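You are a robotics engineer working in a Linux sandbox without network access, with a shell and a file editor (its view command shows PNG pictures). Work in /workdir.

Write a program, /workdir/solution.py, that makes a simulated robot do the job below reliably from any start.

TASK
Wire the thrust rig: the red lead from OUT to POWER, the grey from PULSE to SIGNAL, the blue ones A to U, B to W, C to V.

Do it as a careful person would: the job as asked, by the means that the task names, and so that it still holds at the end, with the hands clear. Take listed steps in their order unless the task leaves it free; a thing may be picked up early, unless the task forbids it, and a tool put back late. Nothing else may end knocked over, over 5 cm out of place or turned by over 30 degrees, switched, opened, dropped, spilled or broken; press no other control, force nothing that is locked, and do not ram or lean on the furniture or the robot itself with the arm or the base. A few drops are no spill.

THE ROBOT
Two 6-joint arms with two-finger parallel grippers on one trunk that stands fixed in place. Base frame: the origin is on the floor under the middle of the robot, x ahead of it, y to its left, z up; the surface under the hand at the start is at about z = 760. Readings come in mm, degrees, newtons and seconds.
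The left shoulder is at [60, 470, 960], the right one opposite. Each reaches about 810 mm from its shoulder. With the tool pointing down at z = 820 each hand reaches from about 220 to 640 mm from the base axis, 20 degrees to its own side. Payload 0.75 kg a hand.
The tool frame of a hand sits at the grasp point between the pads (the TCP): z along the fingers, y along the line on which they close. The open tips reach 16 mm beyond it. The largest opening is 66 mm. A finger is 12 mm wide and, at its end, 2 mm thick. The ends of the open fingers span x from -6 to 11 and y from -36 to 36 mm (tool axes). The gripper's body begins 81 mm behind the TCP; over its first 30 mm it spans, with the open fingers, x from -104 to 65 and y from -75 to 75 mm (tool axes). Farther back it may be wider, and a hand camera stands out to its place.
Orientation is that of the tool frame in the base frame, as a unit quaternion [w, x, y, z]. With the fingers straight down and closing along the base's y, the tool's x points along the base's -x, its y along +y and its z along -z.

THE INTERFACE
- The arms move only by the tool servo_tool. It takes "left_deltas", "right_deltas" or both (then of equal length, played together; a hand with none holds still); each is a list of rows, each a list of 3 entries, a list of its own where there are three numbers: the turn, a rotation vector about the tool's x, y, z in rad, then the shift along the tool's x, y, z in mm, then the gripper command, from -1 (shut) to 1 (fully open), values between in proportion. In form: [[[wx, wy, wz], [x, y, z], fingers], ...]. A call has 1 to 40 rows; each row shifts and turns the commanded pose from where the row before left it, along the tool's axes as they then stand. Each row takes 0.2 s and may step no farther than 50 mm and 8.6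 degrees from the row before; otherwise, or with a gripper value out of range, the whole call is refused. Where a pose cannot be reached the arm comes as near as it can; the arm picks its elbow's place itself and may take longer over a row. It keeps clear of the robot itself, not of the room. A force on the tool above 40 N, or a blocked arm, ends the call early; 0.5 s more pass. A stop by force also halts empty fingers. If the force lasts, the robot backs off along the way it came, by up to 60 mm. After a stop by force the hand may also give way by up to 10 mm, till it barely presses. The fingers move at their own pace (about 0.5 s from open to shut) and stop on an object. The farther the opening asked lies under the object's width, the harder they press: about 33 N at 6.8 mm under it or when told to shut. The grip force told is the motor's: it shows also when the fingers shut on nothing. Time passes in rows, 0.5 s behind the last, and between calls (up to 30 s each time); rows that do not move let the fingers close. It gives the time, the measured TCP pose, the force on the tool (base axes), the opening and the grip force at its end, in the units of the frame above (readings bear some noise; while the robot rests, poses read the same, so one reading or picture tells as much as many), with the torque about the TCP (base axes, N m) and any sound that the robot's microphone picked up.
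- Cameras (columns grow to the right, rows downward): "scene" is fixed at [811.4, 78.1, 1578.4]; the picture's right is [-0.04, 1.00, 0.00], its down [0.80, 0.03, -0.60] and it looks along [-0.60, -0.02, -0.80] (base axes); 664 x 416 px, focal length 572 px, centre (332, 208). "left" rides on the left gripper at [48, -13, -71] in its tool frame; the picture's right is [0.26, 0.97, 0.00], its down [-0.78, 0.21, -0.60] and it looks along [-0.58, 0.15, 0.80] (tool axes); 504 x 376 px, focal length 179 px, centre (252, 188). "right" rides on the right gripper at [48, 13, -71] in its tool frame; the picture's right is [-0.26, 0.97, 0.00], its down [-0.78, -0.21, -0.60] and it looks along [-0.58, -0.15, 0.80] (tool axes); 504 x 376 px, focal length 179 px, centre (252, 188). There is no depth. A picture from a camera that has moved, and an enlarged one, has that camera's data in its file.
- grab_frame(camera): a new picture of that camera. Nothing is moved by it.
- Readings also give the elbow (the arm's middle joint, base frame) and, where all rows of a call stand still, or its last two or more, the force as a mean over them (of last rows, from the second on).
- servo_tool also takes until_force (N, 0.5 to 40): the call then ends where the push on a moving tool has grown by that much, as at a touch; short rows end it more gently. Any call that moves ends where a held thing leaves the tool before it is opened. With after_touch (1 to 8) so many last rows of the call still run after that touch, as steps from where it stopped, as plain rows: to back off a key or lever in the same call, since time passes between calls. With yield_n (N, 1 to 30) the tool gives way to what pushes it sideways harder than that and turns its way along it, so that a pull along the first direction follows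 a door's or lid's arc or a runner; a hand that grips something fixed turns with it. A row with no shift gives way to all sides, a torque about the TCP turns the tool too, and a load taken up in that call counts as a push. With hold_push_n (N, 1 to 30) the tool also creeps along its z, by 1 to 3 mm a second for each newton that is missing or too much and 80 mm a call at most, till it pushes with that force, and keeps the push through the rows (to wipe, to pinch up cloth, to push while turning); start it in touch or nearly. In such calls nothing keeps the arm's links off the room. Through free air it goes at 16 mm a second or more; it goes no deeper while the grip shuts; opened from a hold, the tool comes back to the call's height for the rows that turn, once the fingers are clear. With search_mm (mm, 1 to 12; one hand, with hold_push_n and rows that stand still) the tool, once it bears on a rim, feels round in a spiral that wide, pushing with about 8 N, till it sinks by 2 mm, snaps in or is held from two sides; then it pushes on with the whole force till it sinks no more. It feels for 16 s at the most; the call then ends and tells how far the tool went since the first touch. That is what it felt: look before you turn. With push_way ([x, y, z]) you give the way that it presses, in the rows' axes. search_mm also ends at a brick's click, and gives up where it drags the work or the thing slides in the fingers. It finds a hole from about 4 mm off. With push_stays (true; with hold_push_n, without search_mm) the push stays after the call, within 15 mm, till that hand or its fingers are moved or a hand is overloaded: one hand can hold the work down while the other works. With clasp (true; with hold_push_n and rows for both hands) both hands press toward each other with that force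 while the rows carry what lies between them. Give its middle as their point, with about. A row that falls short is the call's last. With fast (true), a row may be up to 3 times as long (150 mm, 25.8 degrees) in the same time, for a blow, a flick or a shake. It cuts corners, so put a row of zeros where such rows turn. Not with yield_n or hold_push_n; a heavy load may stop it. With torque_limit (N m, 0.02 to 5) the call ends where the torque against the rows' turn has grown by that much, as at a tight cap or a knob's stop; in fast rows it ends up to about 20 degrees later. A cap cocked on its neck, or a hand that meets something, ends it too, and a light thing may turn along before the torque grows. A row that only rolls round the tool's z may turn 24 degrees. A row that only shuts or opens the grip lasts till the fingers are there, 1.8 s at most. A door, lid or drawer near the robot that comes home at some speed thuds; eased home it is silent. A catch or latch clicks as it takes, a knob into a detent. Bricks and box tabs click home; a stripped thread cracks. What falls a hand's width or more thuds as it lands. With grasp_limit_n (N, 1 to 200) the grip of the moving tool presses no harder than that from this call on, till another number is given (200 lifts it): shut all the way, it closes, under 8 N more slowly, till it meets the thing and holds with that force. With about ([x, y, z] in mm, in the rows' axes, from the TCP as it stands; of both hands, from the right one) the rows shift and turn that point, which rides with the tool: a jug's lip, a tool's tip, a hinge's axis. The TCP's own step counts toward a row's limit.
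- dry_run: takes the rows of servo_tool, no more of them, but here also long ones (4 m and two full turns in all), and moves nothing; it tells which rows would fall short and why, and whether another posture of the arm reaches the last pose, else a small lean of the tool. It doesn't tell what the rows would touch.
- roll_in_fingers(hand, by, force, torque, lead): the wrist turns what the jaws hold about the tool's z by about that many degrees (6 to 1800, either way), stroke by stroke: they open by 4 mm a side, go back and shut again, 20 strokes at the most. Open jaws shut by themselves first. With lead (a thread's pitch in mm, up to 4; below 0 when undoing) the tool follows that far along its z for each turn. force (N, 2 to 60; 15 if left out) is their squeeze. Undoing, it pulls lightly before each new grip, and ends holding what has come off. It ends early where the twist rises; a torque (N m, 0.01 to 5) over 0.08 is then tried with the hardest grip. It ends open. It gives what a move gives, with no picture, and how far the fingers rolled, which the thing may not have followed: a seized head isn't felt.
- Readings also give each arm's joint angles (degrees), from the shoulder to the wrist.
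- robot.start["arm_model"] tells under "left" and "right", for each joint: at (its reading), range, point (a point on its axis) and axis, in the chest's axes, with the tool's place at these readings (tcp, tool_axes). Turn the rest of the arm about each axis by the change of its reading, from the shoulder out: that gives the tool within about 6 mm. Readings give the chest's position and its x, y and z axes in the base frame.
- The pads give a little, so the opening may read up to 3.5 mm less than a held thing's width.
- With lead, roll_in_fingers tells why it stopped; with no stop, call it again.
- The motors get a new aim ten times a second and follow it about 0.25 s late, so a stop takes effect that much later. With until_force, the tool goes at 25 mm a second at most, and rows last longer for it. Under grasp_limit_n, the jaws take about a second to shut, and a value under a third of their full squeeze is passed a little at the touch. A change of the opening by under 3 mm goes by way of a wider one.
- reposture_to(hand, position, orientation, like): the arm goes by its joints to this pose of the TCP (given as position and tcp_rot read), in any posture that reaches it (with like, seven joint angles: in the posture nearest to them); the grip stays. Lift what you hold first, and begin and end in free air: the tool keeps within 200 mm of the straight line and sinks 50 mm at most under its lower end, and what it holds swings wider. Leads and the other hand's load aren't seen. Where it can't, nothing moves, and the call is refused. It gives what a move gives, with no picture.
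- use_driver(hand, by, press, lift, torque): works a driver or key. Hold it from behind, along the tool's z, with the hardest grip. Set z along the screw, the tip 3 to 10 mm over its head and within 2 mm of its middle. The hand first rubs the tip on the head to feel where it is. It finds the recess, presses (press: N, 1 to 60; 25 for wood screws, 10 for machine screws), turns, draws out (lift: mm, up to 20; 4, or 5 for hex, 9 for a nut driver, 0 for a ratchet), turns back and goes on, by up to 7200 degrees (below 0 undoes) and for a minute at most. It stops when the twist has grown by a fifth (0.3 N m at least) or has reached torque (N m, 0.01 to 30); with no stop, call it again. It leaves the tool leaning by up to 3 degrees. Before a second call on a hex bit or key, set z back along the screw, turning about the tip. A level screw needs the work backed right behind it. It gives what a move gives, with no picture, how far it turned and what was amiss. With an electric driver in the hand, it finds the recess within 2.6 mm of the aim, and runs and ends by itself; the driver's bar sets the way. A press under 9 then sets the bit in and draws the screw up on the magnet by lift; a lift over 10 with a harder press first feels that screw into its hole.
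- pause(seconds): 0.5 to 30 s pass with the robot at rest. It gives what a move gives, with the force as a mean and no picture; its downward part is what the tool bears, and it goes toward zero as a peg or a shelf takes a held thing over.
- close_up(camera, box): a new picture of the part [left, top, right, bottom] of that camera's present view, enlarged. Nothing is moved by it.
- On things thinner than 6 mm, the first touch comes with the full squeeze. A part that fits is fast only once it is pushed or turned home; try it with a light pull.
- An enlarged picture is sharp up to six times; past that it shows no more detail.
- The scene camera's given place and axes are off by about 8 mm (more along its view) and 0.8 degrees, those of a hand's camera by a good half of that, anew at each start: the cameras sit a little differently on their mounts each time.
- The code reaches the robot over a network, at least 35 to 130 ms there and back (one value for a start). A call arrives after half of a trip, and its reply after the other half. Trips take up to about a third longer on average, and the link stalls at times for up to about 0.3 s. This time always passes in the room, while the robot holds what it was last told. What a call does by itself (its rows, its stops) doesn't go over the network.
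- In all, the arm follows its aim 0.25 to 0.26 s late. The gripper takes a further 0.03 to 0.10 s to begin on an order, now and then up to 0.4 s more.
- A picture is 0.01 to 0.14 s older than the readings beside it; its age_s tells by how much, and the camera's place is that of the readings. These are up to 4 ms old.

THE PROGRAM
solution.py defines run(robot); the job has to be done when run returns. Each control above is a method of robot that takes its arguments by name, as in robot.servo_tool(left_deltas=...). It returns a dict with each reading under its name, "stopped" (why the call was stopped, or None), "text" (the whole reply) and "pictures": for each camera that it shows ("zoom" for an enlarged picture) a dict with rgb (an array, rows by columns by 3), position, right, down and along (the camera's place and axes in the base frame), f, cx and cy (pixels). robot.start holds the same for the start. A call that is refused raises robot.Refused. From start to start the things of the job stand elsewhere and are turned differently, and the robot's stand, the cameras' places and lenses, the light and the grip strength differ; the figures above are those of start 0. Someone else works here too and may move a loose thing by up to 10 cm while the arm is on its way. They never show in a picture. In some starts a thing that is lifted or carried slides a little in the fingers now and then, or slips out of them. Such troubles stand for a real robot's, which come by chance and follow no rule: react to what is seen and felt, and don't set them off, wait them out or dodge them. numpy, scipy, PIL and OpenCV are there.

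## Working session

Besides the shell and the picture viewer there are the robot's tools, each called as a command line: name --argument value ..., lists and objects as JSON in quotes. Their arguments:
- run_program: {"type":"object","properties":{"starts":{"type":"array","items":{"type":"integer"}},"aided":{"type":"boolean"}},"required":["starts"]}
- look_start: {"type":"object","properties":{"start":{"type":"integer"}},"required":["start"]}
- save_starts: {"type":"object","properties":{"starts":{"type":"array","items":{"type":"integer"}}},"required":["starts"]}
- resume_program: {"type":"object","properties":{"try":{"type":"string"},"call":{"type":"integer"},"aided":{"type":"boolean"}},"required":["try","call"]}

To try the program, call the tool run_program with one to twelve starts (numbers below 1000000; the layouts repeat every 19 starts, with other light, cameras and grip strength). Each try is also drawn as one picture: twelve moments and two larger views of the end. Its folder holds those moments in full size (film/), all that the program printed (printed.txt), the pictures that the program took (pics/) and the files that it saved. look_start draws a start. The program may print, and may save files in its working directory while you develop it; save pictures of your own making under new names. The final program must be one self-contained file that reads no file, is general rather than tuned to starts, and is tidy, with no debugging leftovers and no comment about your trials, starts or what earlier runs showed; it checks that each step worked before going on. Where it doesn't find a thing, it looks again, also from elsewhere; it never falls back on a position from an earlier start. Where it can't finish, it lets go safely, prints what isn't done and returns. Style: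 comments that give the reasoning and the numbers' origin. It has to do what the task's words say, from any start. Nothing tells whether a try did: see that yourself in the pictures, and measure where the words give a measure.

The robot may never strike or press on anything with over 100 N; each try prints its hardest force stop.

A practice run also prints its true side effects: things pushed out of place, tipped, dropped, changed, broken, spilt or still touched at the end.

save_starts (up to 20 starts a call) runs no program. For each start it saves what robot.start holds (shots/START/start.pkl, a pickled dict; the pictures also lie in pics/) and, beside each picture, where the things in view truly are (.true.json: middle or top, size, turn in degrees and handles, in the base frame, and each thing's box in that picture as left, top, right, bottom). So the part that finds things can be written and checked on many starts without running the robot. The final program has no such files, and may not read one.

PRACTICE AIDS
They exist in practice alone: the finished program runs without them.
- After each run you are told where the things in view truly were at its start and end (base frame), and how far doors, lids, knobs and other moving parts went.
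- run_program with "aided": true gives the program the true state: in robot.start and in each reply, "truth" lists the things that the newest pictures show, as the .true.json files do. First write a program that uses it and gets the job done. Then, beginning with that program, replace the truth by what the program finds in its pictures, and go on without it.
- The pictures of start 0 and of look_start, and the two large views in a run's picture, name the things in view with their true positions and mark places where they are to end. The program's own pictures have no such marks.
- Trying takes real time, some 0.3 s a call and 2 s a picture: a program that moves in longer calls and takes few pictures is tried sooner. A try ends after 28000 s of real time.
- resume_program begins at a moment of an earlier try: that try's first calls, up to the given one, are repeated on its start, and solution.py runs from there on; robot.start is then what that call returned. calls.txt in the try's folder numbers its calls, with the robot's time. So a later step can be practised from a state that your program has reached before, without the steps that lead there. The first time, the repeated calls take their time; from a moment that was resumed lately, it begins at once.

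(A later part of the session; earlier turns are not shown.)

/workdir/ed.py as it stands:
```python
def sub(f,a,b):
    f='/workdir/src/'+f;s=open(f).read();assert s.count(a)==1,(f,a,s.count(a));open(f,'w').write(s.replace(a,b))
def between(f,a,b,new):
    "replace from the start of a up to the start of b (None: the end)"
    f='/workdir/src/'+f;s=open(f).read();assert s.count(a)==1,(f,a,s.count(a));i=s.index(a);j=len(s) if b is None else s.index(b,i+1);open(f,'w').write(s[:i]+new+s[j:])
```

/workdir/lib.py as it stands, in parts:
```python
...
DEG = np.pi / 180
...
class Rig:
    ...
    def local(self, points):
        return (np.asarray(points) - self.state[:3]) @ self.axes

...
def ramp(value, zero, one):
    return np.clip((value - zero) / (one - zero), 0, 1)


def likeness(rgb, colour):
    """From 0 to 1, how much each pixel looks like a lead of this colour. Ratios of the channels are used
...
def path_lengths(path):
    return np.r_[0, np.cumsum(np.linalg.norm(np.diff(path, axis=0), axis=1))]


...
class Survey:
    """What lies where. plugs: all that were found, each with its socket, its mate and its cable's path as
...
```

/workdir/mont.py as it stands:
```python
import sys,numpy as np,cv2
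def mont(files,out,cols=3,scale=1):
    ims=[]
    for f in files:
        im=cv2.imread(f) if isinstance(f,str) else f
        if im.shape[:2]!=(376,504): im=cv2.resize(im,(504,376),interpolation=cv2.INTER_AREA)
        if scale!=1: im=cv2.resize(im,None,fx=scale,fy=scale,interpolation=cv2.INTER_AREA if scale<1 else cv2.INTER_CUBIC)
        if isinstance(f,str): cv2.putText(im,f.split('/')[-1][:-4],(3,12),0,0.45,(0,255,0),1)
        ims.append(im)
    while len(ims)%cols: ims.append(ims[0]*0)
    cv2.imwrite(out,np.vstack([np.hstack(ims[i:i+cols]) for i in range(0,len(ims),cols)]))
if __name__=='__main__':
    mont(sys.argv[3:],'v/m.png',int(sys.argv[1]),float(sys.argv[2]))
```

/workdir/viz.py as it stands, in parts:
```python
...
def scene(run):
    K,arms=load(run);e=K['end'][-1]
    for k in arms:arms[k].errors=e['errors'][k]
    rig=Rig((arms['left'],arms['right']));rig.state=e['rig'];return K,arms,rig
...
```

```bash
cd /workdir; cat src/60_survey.py
```

```text
# ---------------------------------------------------------------------------------------------------
# The leads on the table, from several views
# ---------------------------------------------------------------------------------------------------

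COLOURS = ("red", "grey", "blue")
PLUG_COUNT = {"red": 2, "grey": 2, "blue": 6}
CABLE_RADIUS = 1.9
CABLE_LENGTH = 312.0  # from boot to boot, as traced in pictures

# The space in front of and beside the boxes, cut into cells (rig frame).
GRID_CORNER = np.array([-250.0, -490.0, -SOCKET_HEIGHT - 3.5])
GRID_CELL = np.array([2.0, 2.0, 2.5])
GRID_SHAPE = (160, 530, 34)


def pixel_values(image, pixels):
    return ndimage.map_coordinates(image, pixels.T[::-1], order=1, output=np.float32)


def behind_boxes(eye, points):
    """Which points (rig frame) one of the boxes hides from the eye."""
    with np.errstate(divide="ignore", invalid="ignore"):
        crossings = (BOXES + [[-2], [2]] - eye) / (points - eye)[:, None, None]
    enters, leaves = crossings.min(2).max(2), crossings.max(2).min(2)
    return ((enters < leaves) & (enters < 1)).any(1)


def evidence(view):
    """Six channels from 0 to 1: red, grey, blue, not behind a finger, thin, too bright to tell."""
    free = ~behind_fingers(view, 2.0)
    red, grey, blue = (likeness(view.rgb, colour) * free for colour in COLOURS)
    # The varnish's sheen is greyish too, but stays warmer than a lead until its red channel is full;
    # what is that white speaks neither for grey nor against it.
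    r, _, b = np.moveaxis(view.rgb.astype(np.float32), -1, 0)
    grey *= ramp((b + 8) / (r + 8), 0.78, 0.88)
    white = grey * ramp(r, 243, 251)
    level = cv2.blur(r, (2, 2))
    thin = ramp(cv2.morphologyEx(level, cv2.MORPH_TOPHAT, np.ones((11, 11))) / (level + 8), 0.1, 0.2)
    picture = np.dstack([red, grey - white, blue, free, thin, white]).astype(np.float32)
    return np.maximum(picture, 0.5 * cv2.dilate(picture, np.ones((3, 3))))  # poses are a pixel off


def carve_level(rig, pictures, level):
    """For each colour, how surely each cell at one height holds a lead: all views that see the cell have to
    agree. That removes glare and whatever else only looks like a lead from one side."""
    corner, maps = GRID_CORNER + GRID_CELL * [0, 0, level], {}
    for view, picture in pictures.items():
        lens = np.array([[view.f, 0, view.centre[0]], [0, view.f, view.centre[1]], [0, 0, 1]]) @ view.axes.T
        plane = np.column_stack([(rig.axes * GRID_CELL)[:, 1::-1], rig.world(corner) - view.place])
        maps[view] = cv2.warpPerspective(picture, lens @ plane, GRID_SHAPE[1::-1],
                                         flags=cv2.INTER_LINEAR | cv2.WARP_INVERSE_MAP)
    rows, columns = np.nonzero(sum(np.maximum(np.maximum(m[..., 0], m[..., 1]), m[..., 2]) for m in maps.values()) > 1)
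    local = corner + np.column_stack([rows, columns, 0 * rows]) * GRID_CELL
    beside = local[:, 0] > -2
    yes, no = np.zeros((2, 3, len(local)))
    for view, seen_there in maps.items():
        *likes, seen, thin, white = seen_there[rows, columns].T
        # Beyond the table's edge all is grey; there only what is thin and brighter than its ground counts.
        likes[1] *= np.maximum(thin, local[:, 0] > TABLE_FRONT + 0.6 * (corner[2] + SOCKET_HEIGHT))
        weight = ramp(np.linalg.norm(local - rig.local(view.place), axis=1), 560, 480)
        weight[beside] *= ~behind_boxes(rig.local(view.place), local[beside])
        yes += weight * likes
        no += weight * (seen - np.maximum(likes, 0.8 * np.max(likes, 0)))  # another lead may lie in front
        no[1] -= 0.9 * weight * np.minimum(white, seen - likes[1])
    # Grey cannot be told from the boxes' tops, nor from the motor's stand.
    yes *= box_distance(local, BOXES) > 2
    yes[1] *= box_distance(local * [1, 1, 0], BOXES) > 4
    yes[1] *= (box_distance(local, BOXES[3:]) > 30) & (local[:, 1] > -300)
    sure = np.zeros((3,) + GRID_SHAPE[:2], np.float32)
    sure[:, rows, columns] = ramp(yes / (yes + no + 1e-6), 0.55, 0.9) * ramp(yes, 1.2, 2.0)
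    return sure


def carve(rig, views):
    pictures = {view: evidence(view) for view in views}
    return dict(zip(COLOURS, np.stack([carve_level(rig, pictures, level) for level in range(GRID_SHAPE[2])], -1)))


def centre_points(volume):
    """Points about 3 mm apart along the middle of whatever fills the volume (rig frame), and which of them
    are sure. The faint ones, where the views disagree by a little, only serve to bridge gaps."""
    blur = (0.7, 0.7, 1.2)
    smooth = ndimage.gaussian_filter(volume, blur, mode="constant")
    ridge = (smooth > 0.06) & (smooth >= ndimage.maximum_filter(smooth, (1, 1, 5)))
    cells = np.argwhere(ridge & (smooth > 0.8 * ndimage.maximum_filter(smooth, (3, 3, 5))))
    cells = cells[np.argsort(-smooth[tuple(cells.T)])]
    around = np.array(list(itertools.product((-1, 0, 1), (-1, 0, 1), range(-2, 3))))
    near = np.clip(cells[:, None] + around, 0, np.array(GRID_SHAPE) - 1)
    weights = smooth[tuple(np.moveaxis(near, -1, 0))] ** 2
    points = GRID_CORNER + GRID_CELL * (near * weights[..., None]).sum(1) / weights.sum(1, keepdims=True)
    kept = np.ones(len(points), bool)
    for k, crowd in enumerate(cKDTree(points * [1, 1, 0.5]).query_ball_point(points * [1, 1, 0.5], 2.4)):
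        if kept[k]:
            kept[crowd] = False
            kept[k] = True
    return points[kept], smooth[tuple(cells[kept].T)] > 0.25


def plug_pattern():
    """Places round a level plug's middle, with weights: for the body and the boot, against what is round."""
    parts = ((1.0, (-10, -6, -2, 2, 6, 10), (-4.5, 0, 4.5)), (0.2, (-15, -17), (-2, 0, 2)),
             (0.3, (-22, -26, -30, -34, -38), (0,)), (-0.25, (-10, -5, 0, 5, 10), (-9.5, 9.5)),
             (-0.15, (-18, -22), (-7, 7)), (-0.25, (16, 19), (-5, -3, 3, 5)), (-0.2, (22, 26, 30, 34, 38), (0,)))
    return np.array([(x, y, 0, weight / len(xs) / len(ys)) for weight, xs, ys in parts for x in xs for y in ys])


def plug_guesses(volume):
    """Middles (rig frame) and headings of what is as thick as a plug and shaped like one, best first."""
    cells = np.argwhere(ndimage.uniform_filter(volume, (5, 5, 1)) > 0.7)
    cells = cells[(cells[:, 2] >= 4) & (cells[:, 2] % 2 == 0)]  # level 4 is the middle of a lying plug
    pattern, headings = plug_pattern(), np.arange(36) * 10 * DEG
    scores = np.zeros((len(cells), len(headings)))
    for k, heading in enumerate(headings):
        places = cells[:, None] + pattern[:, :3] @ turn(UP * heading).T / GRID_CELL
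        scores[:, k] = ndimage.map_coordinates(volume, places.T, order=1).T @ pattern[:, 3] - 0.006 * cells[:, 2]
    middles, best, guesses = GRID_CORNER + cells * GRID_CELL, scores.max(1), []
    while len(guesses) < 12 and len(best) and best.max() > 0.85:
        k = best.argmax()
        guesses.append((middles[k], headings[scores[k].argmax()]))
        offsets = np.abs((middles - middles[k]) @ turn(UP * guesses[-1][1]))
        best[(offsets[:, 0] < 22) & (offsets[:, 1] < 11) & (offsets[:, 2] < 21)] = 0
    return guesses


def trace_cables(points, sure, plugs):
    """The smoothest way along the points from each plug's boot to each other's: {(i, j): (cost, path)};
    (i, i) is as much of a plug's cable as can be followed safely. The search runs over links between points,
    so that it can charge for the bend from link to link and go straight on where cables cross."""
    ends = np.array([plug.at(-BODY_LENGTH - np.array([1.0, BOOT_LENGTH])) for plug in plugs]).reshape(-1, 3)
    nodes = np.vstack([ends, points])
    flat = nodes * [1, 1, 0.6]  # heights are less sure than places
    tree = cKDTree(flat)
    links = tree.query_pairs(26.0, output_type="ndarray")
    links = links[((links >= len(ends)) | (links % 2 == 1)).all(1)]
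    links = links[np.linalg.norm(flat[links[:, 0]] - flat[links[:, 1]], axis=1) > 5]
    links = np.vstack([np.arange(len(ends)).reshape(-1, 2), links])
    lengths = np.linalg.norm(flat[links[:, 0]] - flat[links[:, 1]], axis=1)
    along = np.linspace(flat[links[:, 0]], flat[links[:, 1]], 7)[1:-1]
    astray = sum(share * ramp(near.query(along)[0], 1.8, 3.2).mean(0)
                 for share, near in ((0.75, tree), (0.25, cKDTree(flat[np.r_[[True] * len(ends), sure]]))))
    astray[:len(plugs)] = 0
    costs = lengths * (0.01 + 0.8 * astray) + 0.4 * np.maximum(lengths - 11, 0)
    reverse = len(links)
    links, costs = np.vstack([links, links[:, ::-1]]), np.tile(costs, 2)
    ways = unit(flat[links[:, 1]] - flat[links[:, 0]])
    leaves, reaches = (sparse.csr_matrix((np.ones(len(links)), (np.arange(len(links)), links[:, k])),
                                         shape=(len(links), len(nodes))) for k in (0, 1))
    before, after = (reaches @ leaves.T).nonzero()
    bends = np.arccos(np.clip((ways[before] * ways[after]).sum(1), -1, 1))
    gentle = bends < 75 * DEG
    graph = sparse.csr_matrix(((costs[after] + 12 * bends ** 2)[gentle], (before[gentle], after[gentle])),
                              shape=(len(links),) * 2)
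    totals, previous = csgraph.dijkstra(graph, indices=np.arange(len(plugs)), return_predecessors=True)
    spans = np.linalg.norm(nodes[links[:, 1]] - nodes[links[:, 0]], axis=1)
    runs = np.tile(spans, (len(plugs), 1)) * (previous >= 0)  # from the boot to each link's end, by doubling
    back = np.where(previous >= 0, previous, np.arange(len(links)))
    for _ in range(7):
        runs, back = runs + np.take_along_axis(runs, back, 1), np.take_along_axis(back, back, 1)

    def way_to(i, link):
        path = [nodes[links[link, 1]]]
        while previous[i, link] >= 0:
            path.append(nodes[links[link, 0]])
            link = previous[i, link]
        return np.array(path[::-1])

    traces, opposite = {}, np.roll(np.arange(len(links)), reverse)
    for i in range(len(plugs)):
        traces[i, i] = 0, way_to(i, np.argmax(np.where((totals[i] < 25) & (runs[i] < CABLE_LENGTH), runs[i], -1)))
    # Where a cable touches itself the smoothest way is a short cut. So the ways from both ends may meet in
    # any link, and their sum has to be as long as a cable.
    for i, j in itertools.combinations(range(len(plugs)), 2):
        excess = runs[i] + runs[j, opposite] - spans - CABLE_LENGTH
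        through = totals[i] + totals[j, opposite] + 25 * np.log1p((excess / 15) ** 2)
        link = through.argmin()
        if through[link] < np.inf:
            path = np.vstack([way_to(i, link), way_to(j, opposite[link])[-3::-1]])
            traces[i, j], traces[j, i] = (through[link], path), (through[link], path[::-1])
    return traces


def path_lengths(path):
    return np.r_[0, np.cumsum(np.linalg.norm(np.diff(path, axis=0), axis=1))]


def pairings(items):
    """All ways to pair the items off; of an odd number, one stays single."""
    if len(items) < 2:
        return [[]]
    ways = [[(items[0], mate)] + rest for mate in items[1:] for rest in pairings([k for k in items[1:] if k != mate])]
    return ways + (pairings(items[1:]) if len(items) % 2 else [])


def resample(path, along=None):
    """The points at these distances along a path; by default one every 3 mm."""
    lengths = path_lengths(path)
    along = np.linspace(0, lengths[-1], int(lengths[-1] / 3) + 1) if along is None else along
    return np.stack([np.interp(along, lengths, path[:, k]) for k in range(3)], -1)


class Survey:
    """What lies where. plugs: all that were found, each with its socket, its mate and its cable's path as
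    far as it has them. points: places along all cables."""

    def __init__(self, rig, views, filled):
        self.rig, self.views, self.plugs = rig, views, []
        self.clouds = {}  # DBG
        masks = {view: behind_fingers(view, 2.0) for view in views}
        self.hidden = lambda view, points: ((pixel_values(masks[view], view.project(points)) > 0)
                                            | behind_boxes(rig.local(view.place), rig.local(points) - [3, 0, 0]))
        points = []
        for colour, volume in carve(rig, views).items():
            cloud, sure = centre_points(volume)
            cloud = rig.world(cloud)
            plugs = self.find_plugs(colour, volume, cloud[sure], filled)
            self.clouds[colour] = cloud[sure]  # DBG
            cable = np.all([plug.distance(cloud) > 2 for plug in plugs] + [np.ones_like(sure)], 0)
            if plugs:
                self.pair(plugs, cloud[cable], sure[cable])
            cloud = cloud[cable & sure]
            points += [plug.cable for k, plug in enumerate(plugs) if plug.mate not in plugs[:k]]
            # The cloud has phantoms between parallel cables, so it counts only if the traces are not complete.
            if sum(plug.traced for plug in plugs) < PLUG_COUNT[colour]:
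                points.append(cloud[cKDTree(np.vstack(points + [np.zeros(3)])).query(cloud)[0] > 5])
            self.plugs += plugs
        self.points = np.vstack(points)

    def fit(self, guess, spread):
        views = sorted(self.views, key=lambda view: np.linalg.norm(view.place - guess.middle))[:5]
        return fit_plug(guess, views, spread, (3, 2, 2, 1.5, 1.5), self.hidden)

    def fit_loose(self, guess, cloud):
        """A guess may lie end for end, as a metal pin can pass for a grey cable, or be off along the plug, as a
        kink can pass for more of the body. Only a cable goes on for 24 mm, which counts for more than the outline."""
        def has_cable(plug):
            return np.any(np.linalg.norm((cloud - plug.at(-BODY_LENGTH - 24)) * [1, 1, 0.5], axis=1) < 7.5)

        def fit_from(along, about):
            middle = guess.middle + along * guess.axes[:, 0]
            return self.fit(lying_plug(guess.colour, middle, guess.heading + about), [3, 3, 4, 5, 8, 10])

        fits = [fit_from(0, 0)]
        if fits[0].support < 0.5 or not has_cable(fits[0]):
            fits.append(fit_from(0, np.pi))
        if 0.18 < max(fit.support for fit in fits) < 0.36:
            fits += [fit_from(along, about) for along in (-9, 9) for about in (0, np.pi)]
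        fair = [fit for fit in fits if fit.support > 0.3] or fits
        return max(fair, key=lambda fit: fit.support + 0.3 * has_cable(fit) + 0.08 * (fit is fits[0]))

    def holds_plug(self, name):
        """Whether the space before a socket has its plug's colour: over 0.7 of it if so, else under 0.25."""
        colour, along = SOCKETS[name]
        core = self.rig.world([[x, along + y, 0] for x in (-10, -14, -18, -22) for y in (-3, 0, 3)])
        shown = {view: view.inside(view.project(core)) & ~self.hidden(view, core) for view in self.views}
        seen = np.concatenate([likeness(view.sample([core])[0], colour)[shown[view]] for view in self.views])
        return seen.sum() >= 0.45 * len(seen)

    def find_plugs(self, colour, volume, cloud, filled):
        rig, plugs = self.rig, []
        for name in SOCKETS:
            if name in filled and SOCKETS[name][0] == colour and self.holds_plug(name):
                # It went in at some roll, and a tug on its cable may have drawn it out by a few millimetres.
                guesses = [Plug(colour, rig.socket(name) - out * rig.axes[:, 0], rig.axes @ turn([roll * DEG, 0, 0]))
                           for out in (0, 6) for roll in (0, -30, 30)]
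                best = max((self.fit(guess, [4, 0.7, 0.7, 15, 1, 1]) for guess in guesses), key=lambda fit: fit.support)
                plugs.append(best if best.support > 0.3 else guesses[0])
                plugs[-1].socket = name
        loose = []
        for middle, heading in plug_guesses(volume):
            plug = self.fit_loose(lying_plug(colour, rig.world(middle), heading + rig.yaw), cloud)
            support = plug.support
            if plug.middle[2] < rig.table + BODY_HALF + 2 and np.abs(plug.axes[2, :2]).max() < 9 * DEG:
                # As good as flat on the table, which is surer than what the pictures say of height and tilt.
                plug = lying_plug(colour, np.r_[plug.middle[:2], rig.table + BODY_HALF], plug.heading)
            plug.support = support
            loose.append(plug)
        # A plug that few views see leaves phantoms in the air along their rays, so what lies low counts more.
        for plug in sorted(loose, key=lambda plug: plug.middle[2] / 100 - plug.support):
            apart = all(np.linalg.norm(plug.middle - other.middle) > (21 if other.socket else 11) for other in plugs)
            if plug.support > 0.3 and apart:
                plugs.append(plug)
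        self.rejected = getattr(self, "rejected", []) + [p for p in loose if p not in plugs[:PLUG_COUNT[colour]]]  # DBG
        return plugs[:PLUG_COUNT[colour]]

    def pair(self, plugs, points, sure):
        """Which plugs share a cable: the pairing whose traces are smooth, as long as a cable, and leave no
        cable over. Plugs that were put in as a pair are taken to be one unless the pictures clearly object."""
        traces = trace_cables(points, sure, plugs)

        def cost(pairing):
            total, gaps = 0.0, np.full(len(points), np.inf)
            for i, j in pairing:
                total -= 100 * ((plugs[i].socket, plugs[j].socket) in LEADS)
                if (i, j) not in traces:
                    total += 200
                    continue
                bends, path = traces[i, j]
                total += min(bends, 200)
                gaps = np.minimum(gaps, cKDTree(path).query(points)[0])
            return total + 0.5 * (gaps[sure] > 9).sum()

        ranked = sorted(pairings(list(range(len(plugs)))), key=cost)
        self.margin = cost(ranked[1]) - cost(ranked[0]) if len(ranked) > 1 else np.inf  # DBG
        mates = dict(ranked[0] + [pair[::-1] for pair in ranked[0]])
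        for k, plug in enumerate(plugs):
            plug.mate = plugs[mates[k]] if k in mates else None
            bends, path = traces.get((k, mates.get(k)), (np.inf, None))
            plug.traced = bends < 200 and abs(path_lengths(path)[-1] - CABLE_LENGTH) < 35
            plug.cable = resample(path if plug.traced else traces[k, k][1])
            plug.bends = traces.get((k, mates.get(k)), [0])[0]  # DBG
```

```bash
cd /workdir; cat fs.py; timeout 200 python3 fs.py 033_start246 365 476 651
```

```text
import sys
from viz import *
run=sys.argv[1];K,arms,rig=scene('runs/'+run)
ims=[]
for h in K['survey']:
    if str(h['call']) not in sys.argv[2:]:continue
    S=Survey.__new__(Survey);S.rig,S.views=rig,h['views']
    masks={v:behind_fingers(v,2.0) for v in S.views}
    S.hidden=lambda view,points:((pixel_values(masks[view],view.project(points))>0)|behind_boxes(rig.local(view.place),rig.local(points)-[3,0,0]))
    vol=carve(rig,S.views)['grey']
    print('==',h['call'])
    for m,hd in plug_guesses(vol):
        if m[0]>-25 and m[2]>-15: continue
        print(' guess',m.round(),round(hd/DEG))
        best=None
        for fl in (0,1):
            o=[]
            for s in (-12,-6,0,6,12):
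                g=lying_plug('grey',rig.world(m)+s*turn(UP*(hd+rig.yaw))[:,0],hd+rig.yaw+fl*np.pi)
                f=S.fit(g,[3,3,4,5,8,10]);o.append('%.2f(%d,%d,%d|%d)'%(f.support,*(rig.local(f.middle)+[0,0,35]),f.heading/DEG))
                if best is None or f.support>best.support:best=f
            print('   ',fl,' '.join(o))
        for v in sorted(S.views,key=lambda v:np.linalg.norm(v.place-best.middle))[:5]:
            c=v.project(best.middle);k=v.f/((best.middle-v.place)@v.axes[:,2]);z=5/k
            M=np.array([[z,0,150-z*c[0]],[0,z,150-z*c[1]]]);im=cv2.warpAffine(v.rgb[...,::-1],M,(300,300),flags=cv2.INTER_CUBIC)
            for u in v.project(best.outline(v)[0])[::2]:cv2.circle(im,tuple((M@np.r_[u,1]).round().astype(int)),1,(0,255,0),-1)
            cv2.putText(im,str(h['call']),(4,20),0,.6,(0,255,0),2);ims.append(im)
mont(ims[:20],'v/m.png',5,.8)
== 365
== 476
== 651Traceback (most recent call last):
  File "/workdir/fs.py", line 28, in <module>
    mont(ims[:20],'v/m.png',5,.8)
    ~~~~^^^^^^^^^^^^^^^^^^^^^^^^^
  File "/workdir/mont.py", line 11, in mont
    cv2.imwrite(out,np.vstack([np.hstack(ims[i:i+cols]) for i in range(0,len(ims),cols)]))
                    ~~~~~~~~~^^^^^^^^^^^^^^^^^^^^^^^^^^^^^^^^^^^^^^^^^^^^^^^^^^^^^^^^^^^^
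    return _nx.concatenate(arrs, 0, dtype=dtype, casting=casting)
           ~~~~~~~~~~~~~~~^^^^^^^^^^^^^^^^^^^^^^^^^^^^^^^^^^^^^^^
ValueError: need at least one array to concatenate
```

```bash
cd /workdir; cat sv.py; timeout 200 python3 sv.py y=560,200 033_start246 365 476 651
```

```text
"""sv.py [raw] [y=a,b] run call... : plan pictures of the surveys that precede these calls"""
import sys
from viz import *
from multiprocessing import Pool
A=sys.argv[1:];raw=A[0]=='raw';A=A[raw:];Y=(500,-490)
if A[0].startswith('y='):Y=eval(A[0][2:]);A=A[1:]
jobs=[]
for a in A:
    if 'start' in a:jobs.append((a,[]))
    else:jobs[-1][1].append(int(a))
def one(j):
    run,calls=j;K,arms,rig=scene('runs/'+run);ims=[]
    for a in calls:
        s=[s for s in K['survey'] if s['call']<=a][-1]
        for v in s['views']:v.locate()
        if raw:ims+=[v.rgb[::-1,::-1,::-1] for v in s['views']];continue
        S=Survey(rig,s['views'],s['filled']);im=np.ascontiguousarray(plan(S)[:,500-Y[0]:500-Y[1]]);cv2.putText(im,run.split('start')[1]+' %d'%s['call'],(4,20),0,.6,(0,255,0),2);ims.append(im)
        if os.environ.get('V'):print(a,'m%.0f'%S.margin,' '.join('%s%s(%d,%d)%.2f/L%d/%d'%(p.colour[0],p.socket or '',*rig.local(p.middle)[:2],p.support,path_lengths(p.cable)[-1],p.bends) for p in S.plugs),'REJ',*['%s(%d,%d,%d)%.2f'%(p.colour[0],*rig.local(p.middle)+[0,0,35],p.support) for p in S.rejected])
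    return ims
with Pool(2) as p:ims=sum(p.map(one,jobs,1),[])
n=1 if len(ims)<4 and Y[0]-Y[1]>900 else min(len(ims),2000//ims[0].shape[1],int(os.environ.get('C',9)))
while len(ims)%n:ims.append(ims[0]*0)
cv2.imwrite('v/m.png',np.vstack([np.hstack(ims[k:k+n]) for k in range(0,len(ims),n)]))Traceback (most recent call last):
  File "/workdir/sv.py", line 21, in <module>
    n=1 if len(ims)<4 and Y[0]-Y[1]>900 else min(len(ims),2000//ims[0].shape[1],int(os.environ.get('C',9)))
                                                          ~~~~^^~~~~~~~~~~~~~~~
ZeroDivisionError: integer division or modulo by zero
```

View /workdir/v/m.png

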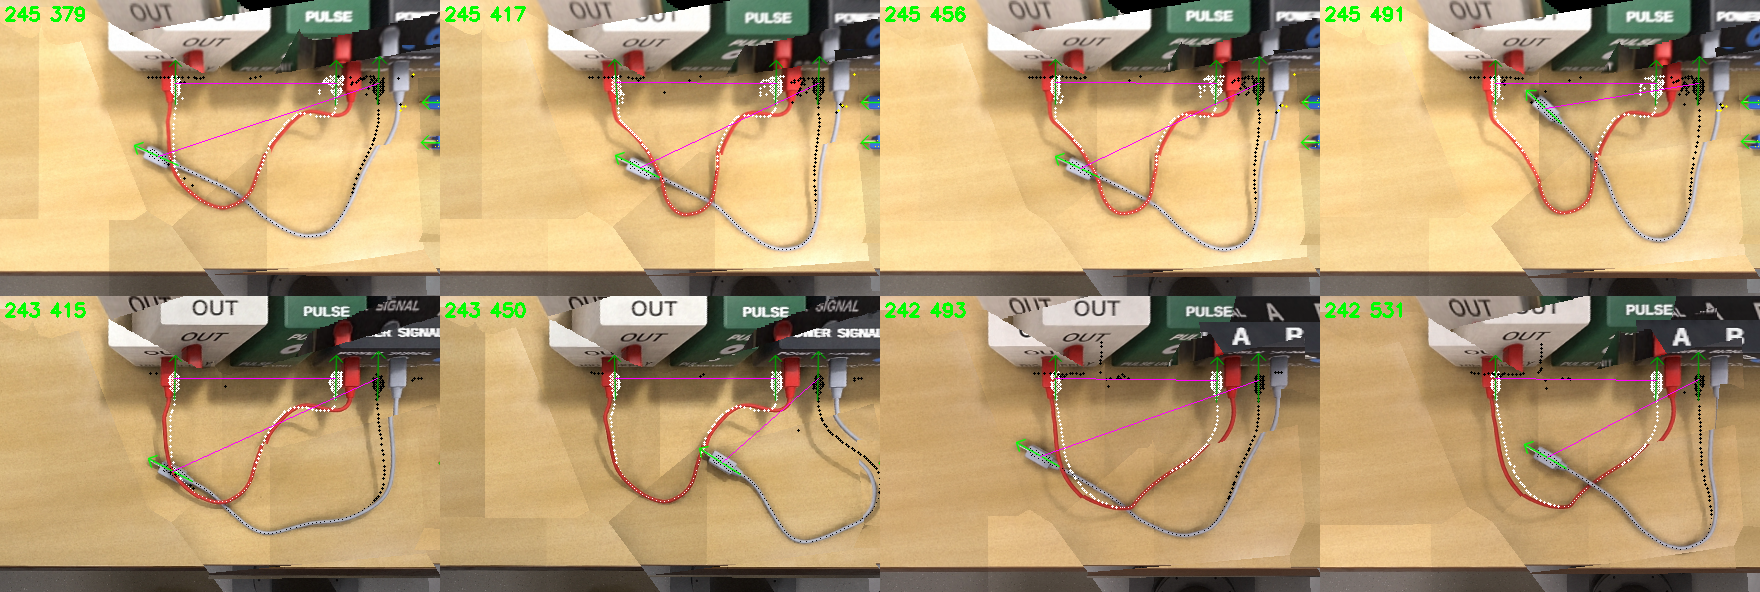

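```bash
cd /workdir; timeout 200 python3 sv.py y=499,100 033_start246 119 365 476 651 && cp v/m.png v/m1.png && timeout 200 python3 sv.py raw 033_start246 365
```

```text
(no output)
```

View /workdir/v/m1.png

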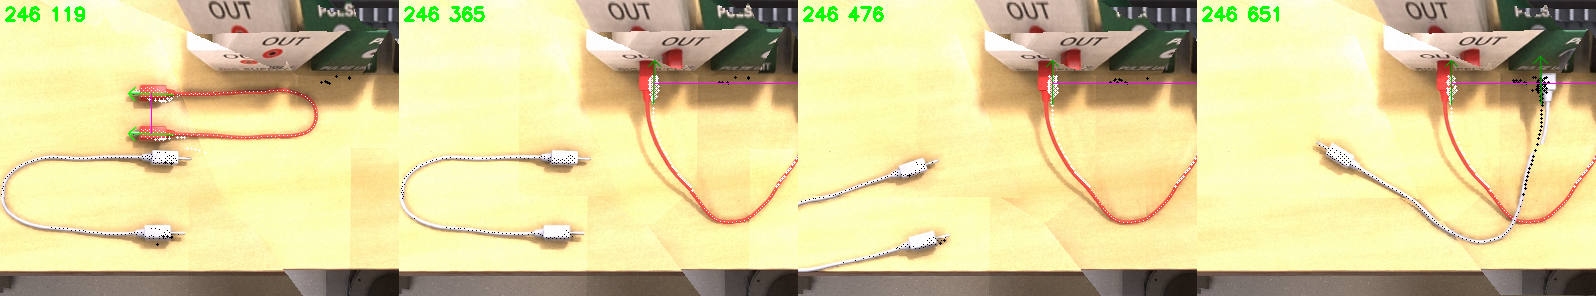

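View /workdir/v/m.png

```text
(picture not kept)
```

```bash
cd /workdir; cat cs.py; grep -n "def likeness" -A22 src/*.py; cat > /tmp/w.py <<'E'
import sys
sys.path.insert(0,'/workdir')
from viz import *
K,arms,rig=scene('runs/033_start246')
s=[s for s in K['survey'] if s['call']==365][0]
ims=[]
for v in s['views'][::2]:
    r,_,b=np.moveaxis(v.rgb.astype(np.float32),-1,0)
    grey=likeness(v.rgb,'grey')*ramp((b+8)/(r+8),.78,.88)
    white=grey*ramp(r,243,251)
    broad=cv2.morphologyEx(ramp((b+8)/(r+8),.70,.80).astype(np.float32),cv2.MORPH_OPEN,np.ones((41,41)))
    im=np.dstack([(grey-white),white*(1-broad),white*broad])*255
    ims+=[v.rgb[::-1,::-1,::-1],im[::-1,::-1].astype(np.uint8)]
mont(ims,'v/m.png',4,.9)
E
python3 /tmp/w.py
```

```text
"""cs.py k: old against new survey on the doubtful ones (half k)"""
import sys,pickle,time,re,importlib.util
from viz import *
sp=importlib.util.spec_from_file_location('old','cache/lib031.py');old=importlib.util.module_from_spec(sp);sp.loader.exec_module(old)
import lib
o=pickle.load(open('cache/low.pkl','rb'))
def pick(x):
    P=re.findall(r'([rgb])([\d.]+)/L(\d+)',x[3])
    return x[2]<10 or any(float(s)<0.40 or (int(L)<40 and c!='r') for c,s,L in P) or (x[1]=='82' and any(int(L)<40 for c,s,L in P))
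o=[x for x in o if pick(x)]
runs=[r for r in sorted({x[0] for x in o}) if re.search(sys.argv[1],r)]
T=[0,0];n=0
d=lambda S,p:'%s(%d,%d,%d|%d s%.2f L%d)'%(p.colour[0],*(S.rig.local(p.middle)+[0,0,35]),p.heading/DEG,p.support,path_lengths(p.cable)[-1])
real=lib.carve
for run in runs:
    try:K,arms,rig=scene('runs/'+run)
    except Exception as e:continue
    for h in K['survey']:
        if (run,str(h['call'])) not in [x[:2] for x in o]:continue
        vol=real(rig,h['views']);lib.carve=old.carve=lambda *a:vol
        t=time.time();A=old.Survey(rig,h['views'],set(h['filled']));T[0]+=time.time()-t
        t=time.time();B=Survey(rig,h['views'],set(h['filled']));T[1]+=time.time()-t;n+=1
        same=lambda p,S:any(q.colour==p.colour and np.linalg.norm(q.tip-p.tip)<4 for q in S.plugs)
        a=[d(A,p) for p in A.plugs if not same(p,B)];b=[d(B,p) for p in B.plugs if not same(p,A)]
        if a or b:print(run,h['call'],'traced',sum(p.traced for p in A.plugs),sum(p.traced for p in B.plugs),' '.join(a),'=>',' '.join(b),flush=True)
print(n,T)
src/40_plug.py:31:def likeness(rgb, colour):
src/40_plug.py-32-    """From 0 to 1, how much each pixel looks like a lead of this colour. Ratios of the channels are used
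src/40_plug.py-33-    since exposure varies: blue to red is about 0.55 on the wood, 1.05 on grey and over 2 on blue."""
src/40_plug.py-34-    r, g, b = np.moveaxis(np.log(np.asarray(rgb, np.float32) + 8), -1, 0)
src/40_plug.py-35-    if colour == "red":
src/40_plug.py-36-        return ramp(r - g, 0.45, 0.7) * ramp(g - b, 0.55, 0.35)
src/40_plug.py-37-    if colour == "blue":
src/40_plug.py-38-        return ramp(b - r, 0.3, 0.55) * ramp(b - g, 0.1, 0.25)
src/40_plug.py-39-    return (ramp(b - r, -0.33, -0.17) * ramp(b - r, 0.42, 0.28) * ramp(np.abs(g - (r + b) / 2), 0.2, 0.1)
src/40_plug.py-40-            * ramp(g, np.log(55), np.log(85)))
src/40_plug.py-41-
src/40_plug.py-42-
src/40_plug.py-43-class Plug:
src/40_plug.py-44-    """A plug's pose. support is the share of its outline that the pictures bore out."""
src/40_plug.py-45-
src/40_plug.py-46-    def __init__(self, colour, place, axes, support=0.0):
src/40_plug.py-47-        self.colour, self.place, self.axes, self.support = colour, np.array(place, float), np.array(axes), support
src/40_plug.py-48-        self.socket = self.mate = self.cable = None
src/40_plug.py-49-        self.traced = False
src/40_plug.py-50-
src/40_plug.py-51-    def at(self, along):
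src/40_plug.py-52-        return self.place + np.multiply.outer(along, self.axes[:, 0])
src/40_plug.py-53-
```

View /workdir/v/m.png

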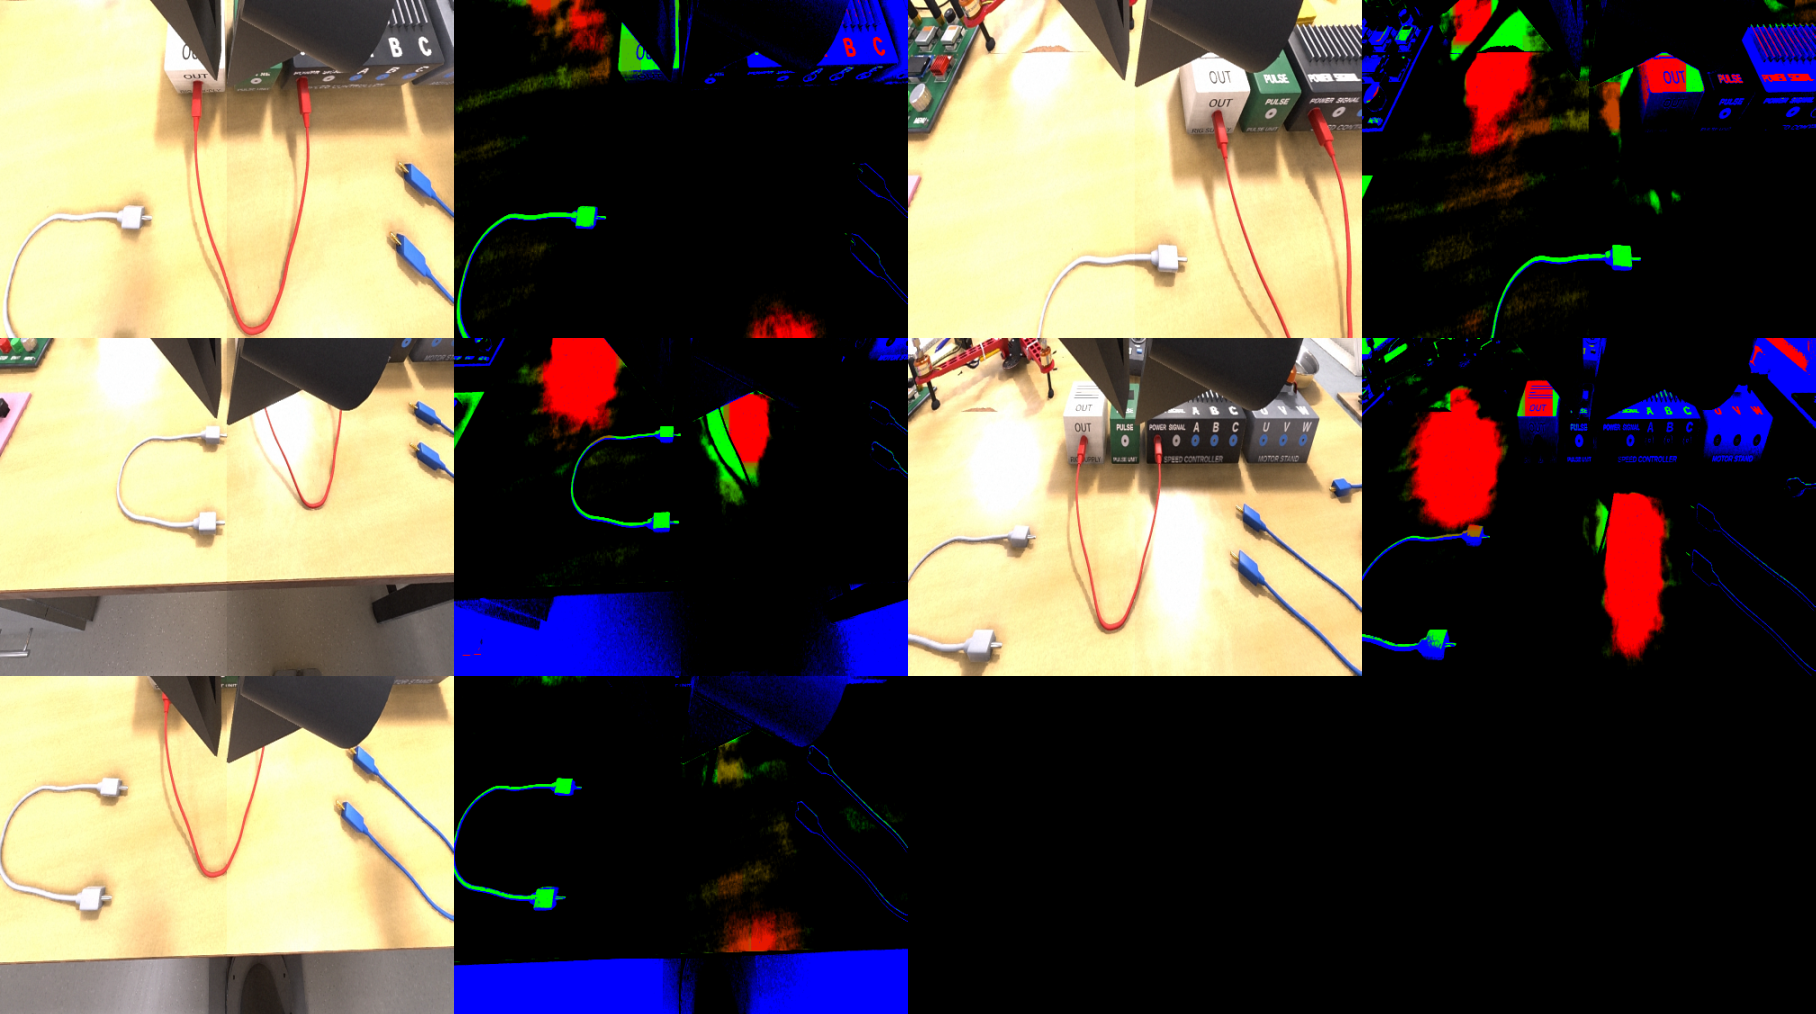

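```bash
cd /workdir; cp lib.py cache/lib033.py; cat > /tmp/e.py <<'E'
import sys; sys.path.insert(0,'/workdir')
from ed import *
sub('60_survey.py','''    # The varnish's sheen is greyish too, but stays warmer than a lead until its red channel is full;
    # what is that white speaks neither for grey nor against it.
    r, _, b = np.moveaxis(view.rgb.astype(np.float32), -1, 0)
    grey *= ramp((b + 8) / (r + 8), 0.78, 0.88)
    white = grey * ramp(r, 243, 251)
''','''    # The varnish's sheen is greyish too, but stays warmer than a lead until its red channel is full. What is
    # that white speaks neither for grey nor against it, unless it is an overexposed lead: that is under
    # 41 pixels wide and much cooler than the ground round it.
    r, _, b = np.moveaxis(view.rgb.astype(np.float32), -1, 0)
    coolness = np.minimum((b + 8) / (r + 8), 1)
    ground = ndimage.grey_opening(ndimage.grey_closing(coolness, 7), 41)
    grey *= ramp(coolness, 0.78, 0.88)
    white = grey * ramp(r, 243, 251) * ramp(coolness - ground, 0.17, 0.1)
''')
E
python3 /tmp/e.py; python3 build.py dbg; cat > cw.py <<'E'
"""cw.py: old against new survey"""
import sys,time,importlib.util,glob
from viz import *
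from multiprocessing import Pool
sp=importlib.util.spec_from_file_location('old','cache/lib033.py');old=importlib.util.module_from_spec(sp);sp.loader.exec_module(old)
import lib
d=lambda S,p:'%s(%d,%d,%d|%d s%.2f L%d)'%(p.colour[0],*(S.rig.local(p.middle)+[0,0,35]),p.heading/DEG,p.support,path_lengths(p.cable)[-1])
for m in (old,lib):
    def mk(real):return lambda *a:{'grey':real(*a)['grey']}
    m.carve=mk(m.carve)
def one(run):
    K,arms,rig=scene(run)
    Ss=K['survey']
    w=np.mean([(v.rgb[...,0]>247).mean() for v in Ss[0]['views'][::2]])
    if w<float(sys.argv[2]):return print(run,'dim %.2f'%w,flush=True)
    n=0;T=[0,0]
    for h in [h for h in Ss if not {'PULSE','SIGNAL'}<=set(h['filled'])][::int(sys.argv[3])]:
        t=time.time();A=old.Survey(rig,h['views'],set(h['filled']));T[0]+=time.time()-t
        t=time.time();B=Survey(rig,h['views'],set(h['filled']));T[1]+=time.time()-t;n+=1
        same=lambda p,S:any(np.linalg.norm(q.tip-p.tip)<4 and p.traced==q.traced for q in S.plugs)
        a=[d(A,p) for p in A.plugs if not same(p,B)];b=[d(B,p) for p in B.plugs if not same(p,A)]
        if a or b or len(B.rejected)>len(A.rejected):print(run,h['call'],' '.join(a),'=>',' '.join(b),'rej',len(A.rejected),len(B.rejected),'cloud',len(A.clouds['grey']),len(B.clouds['grey']),flush=True)
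    print(run,'white %.2f'%w,n,np.round(T),flush=True)
with Pool(2,maxtasksperchild=1) as p:p.map(one,sorted(glob.glob('runs/'+sys.argv[1])),1)
E
time timeout 250 python3 cw.py 033_start246 0 2
```

```text
runs/033_start246 155 g(-87,336,6|-90 s0.76 L204) => g(-163,340,6|-89 s0.81 L311) g(-87,336,6|-90 s0.77 L311) rej 0 0 cloud 138 207
runs/033_start246 227  => g(-163,341,6|-89 s0.83 L312) g(-87,336,6|-90 s0.75 L312) rej 0 0 cloud 138 196
runs/033_start246 314  => g(-163,340,6|-89 s0.81 L311) g(-87,336,6|-91 s0.71 L311) rej 0 0 cloud 134 183
runs/033_start246 390  => g(-163,341,6|-89 s0.80 L310) g(-87,336,6|-91 s0.67 L310) rej 0 0 cloud 158 186
runs/033_start246 440 g(-87,331,6|-89 s0.35 L183) => g(-163,341,6|-89 s0.76 L310) g(-87,336,6|-90 s0.70 L310) rej 0 0 cloud 137 200
runs/033_start246 501  => g(-171,373,6|-74 s0.78 L97) g(-98,385,6|-70 s0.62 L132) rej 0 0 cloud 136 199
runs/033_start246 551  => g(-171,373,6|-74 s0.79 L77) g(-98,385,6|-71 s0.73 L106) rej 0 0 cloud 104 149
runs/033_start246 601 g(-171,373,6|-75 s0.78 L113) => g(-171,373,6|-74 s0.79 L312) g(-98,385,6|-71 s0.55 L312) rej 0 0 cloud 184 221
runs/033_start246 676 g(-12,154,37|1 s0.67 L300) => g(-12,154,37|1 s0.67 L313) g(-85,357,6|59 s0.74 L313) rej 1 1 cloud 174 182
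runs/033_start246 736 g(-12,154,37|1 s0.68 L305) => g(-12,154,37|1 s0.68 L312) g(-49,333,6|54 s0.68 L312) rej 1 1 cloud 156 186
runs/033_start246 786 g(-12,154,37|1 s0.70 L310) => g(-12,154,37|1 s0.70 L312) g(-49,334,6|53 s0.56 L312) rej 1 1 cloud 197 218
runs/033_start246 white 0.63 12 [81. 89.]
real	2m51.975s
user	2m49.802s
sys	0m2.118s
```

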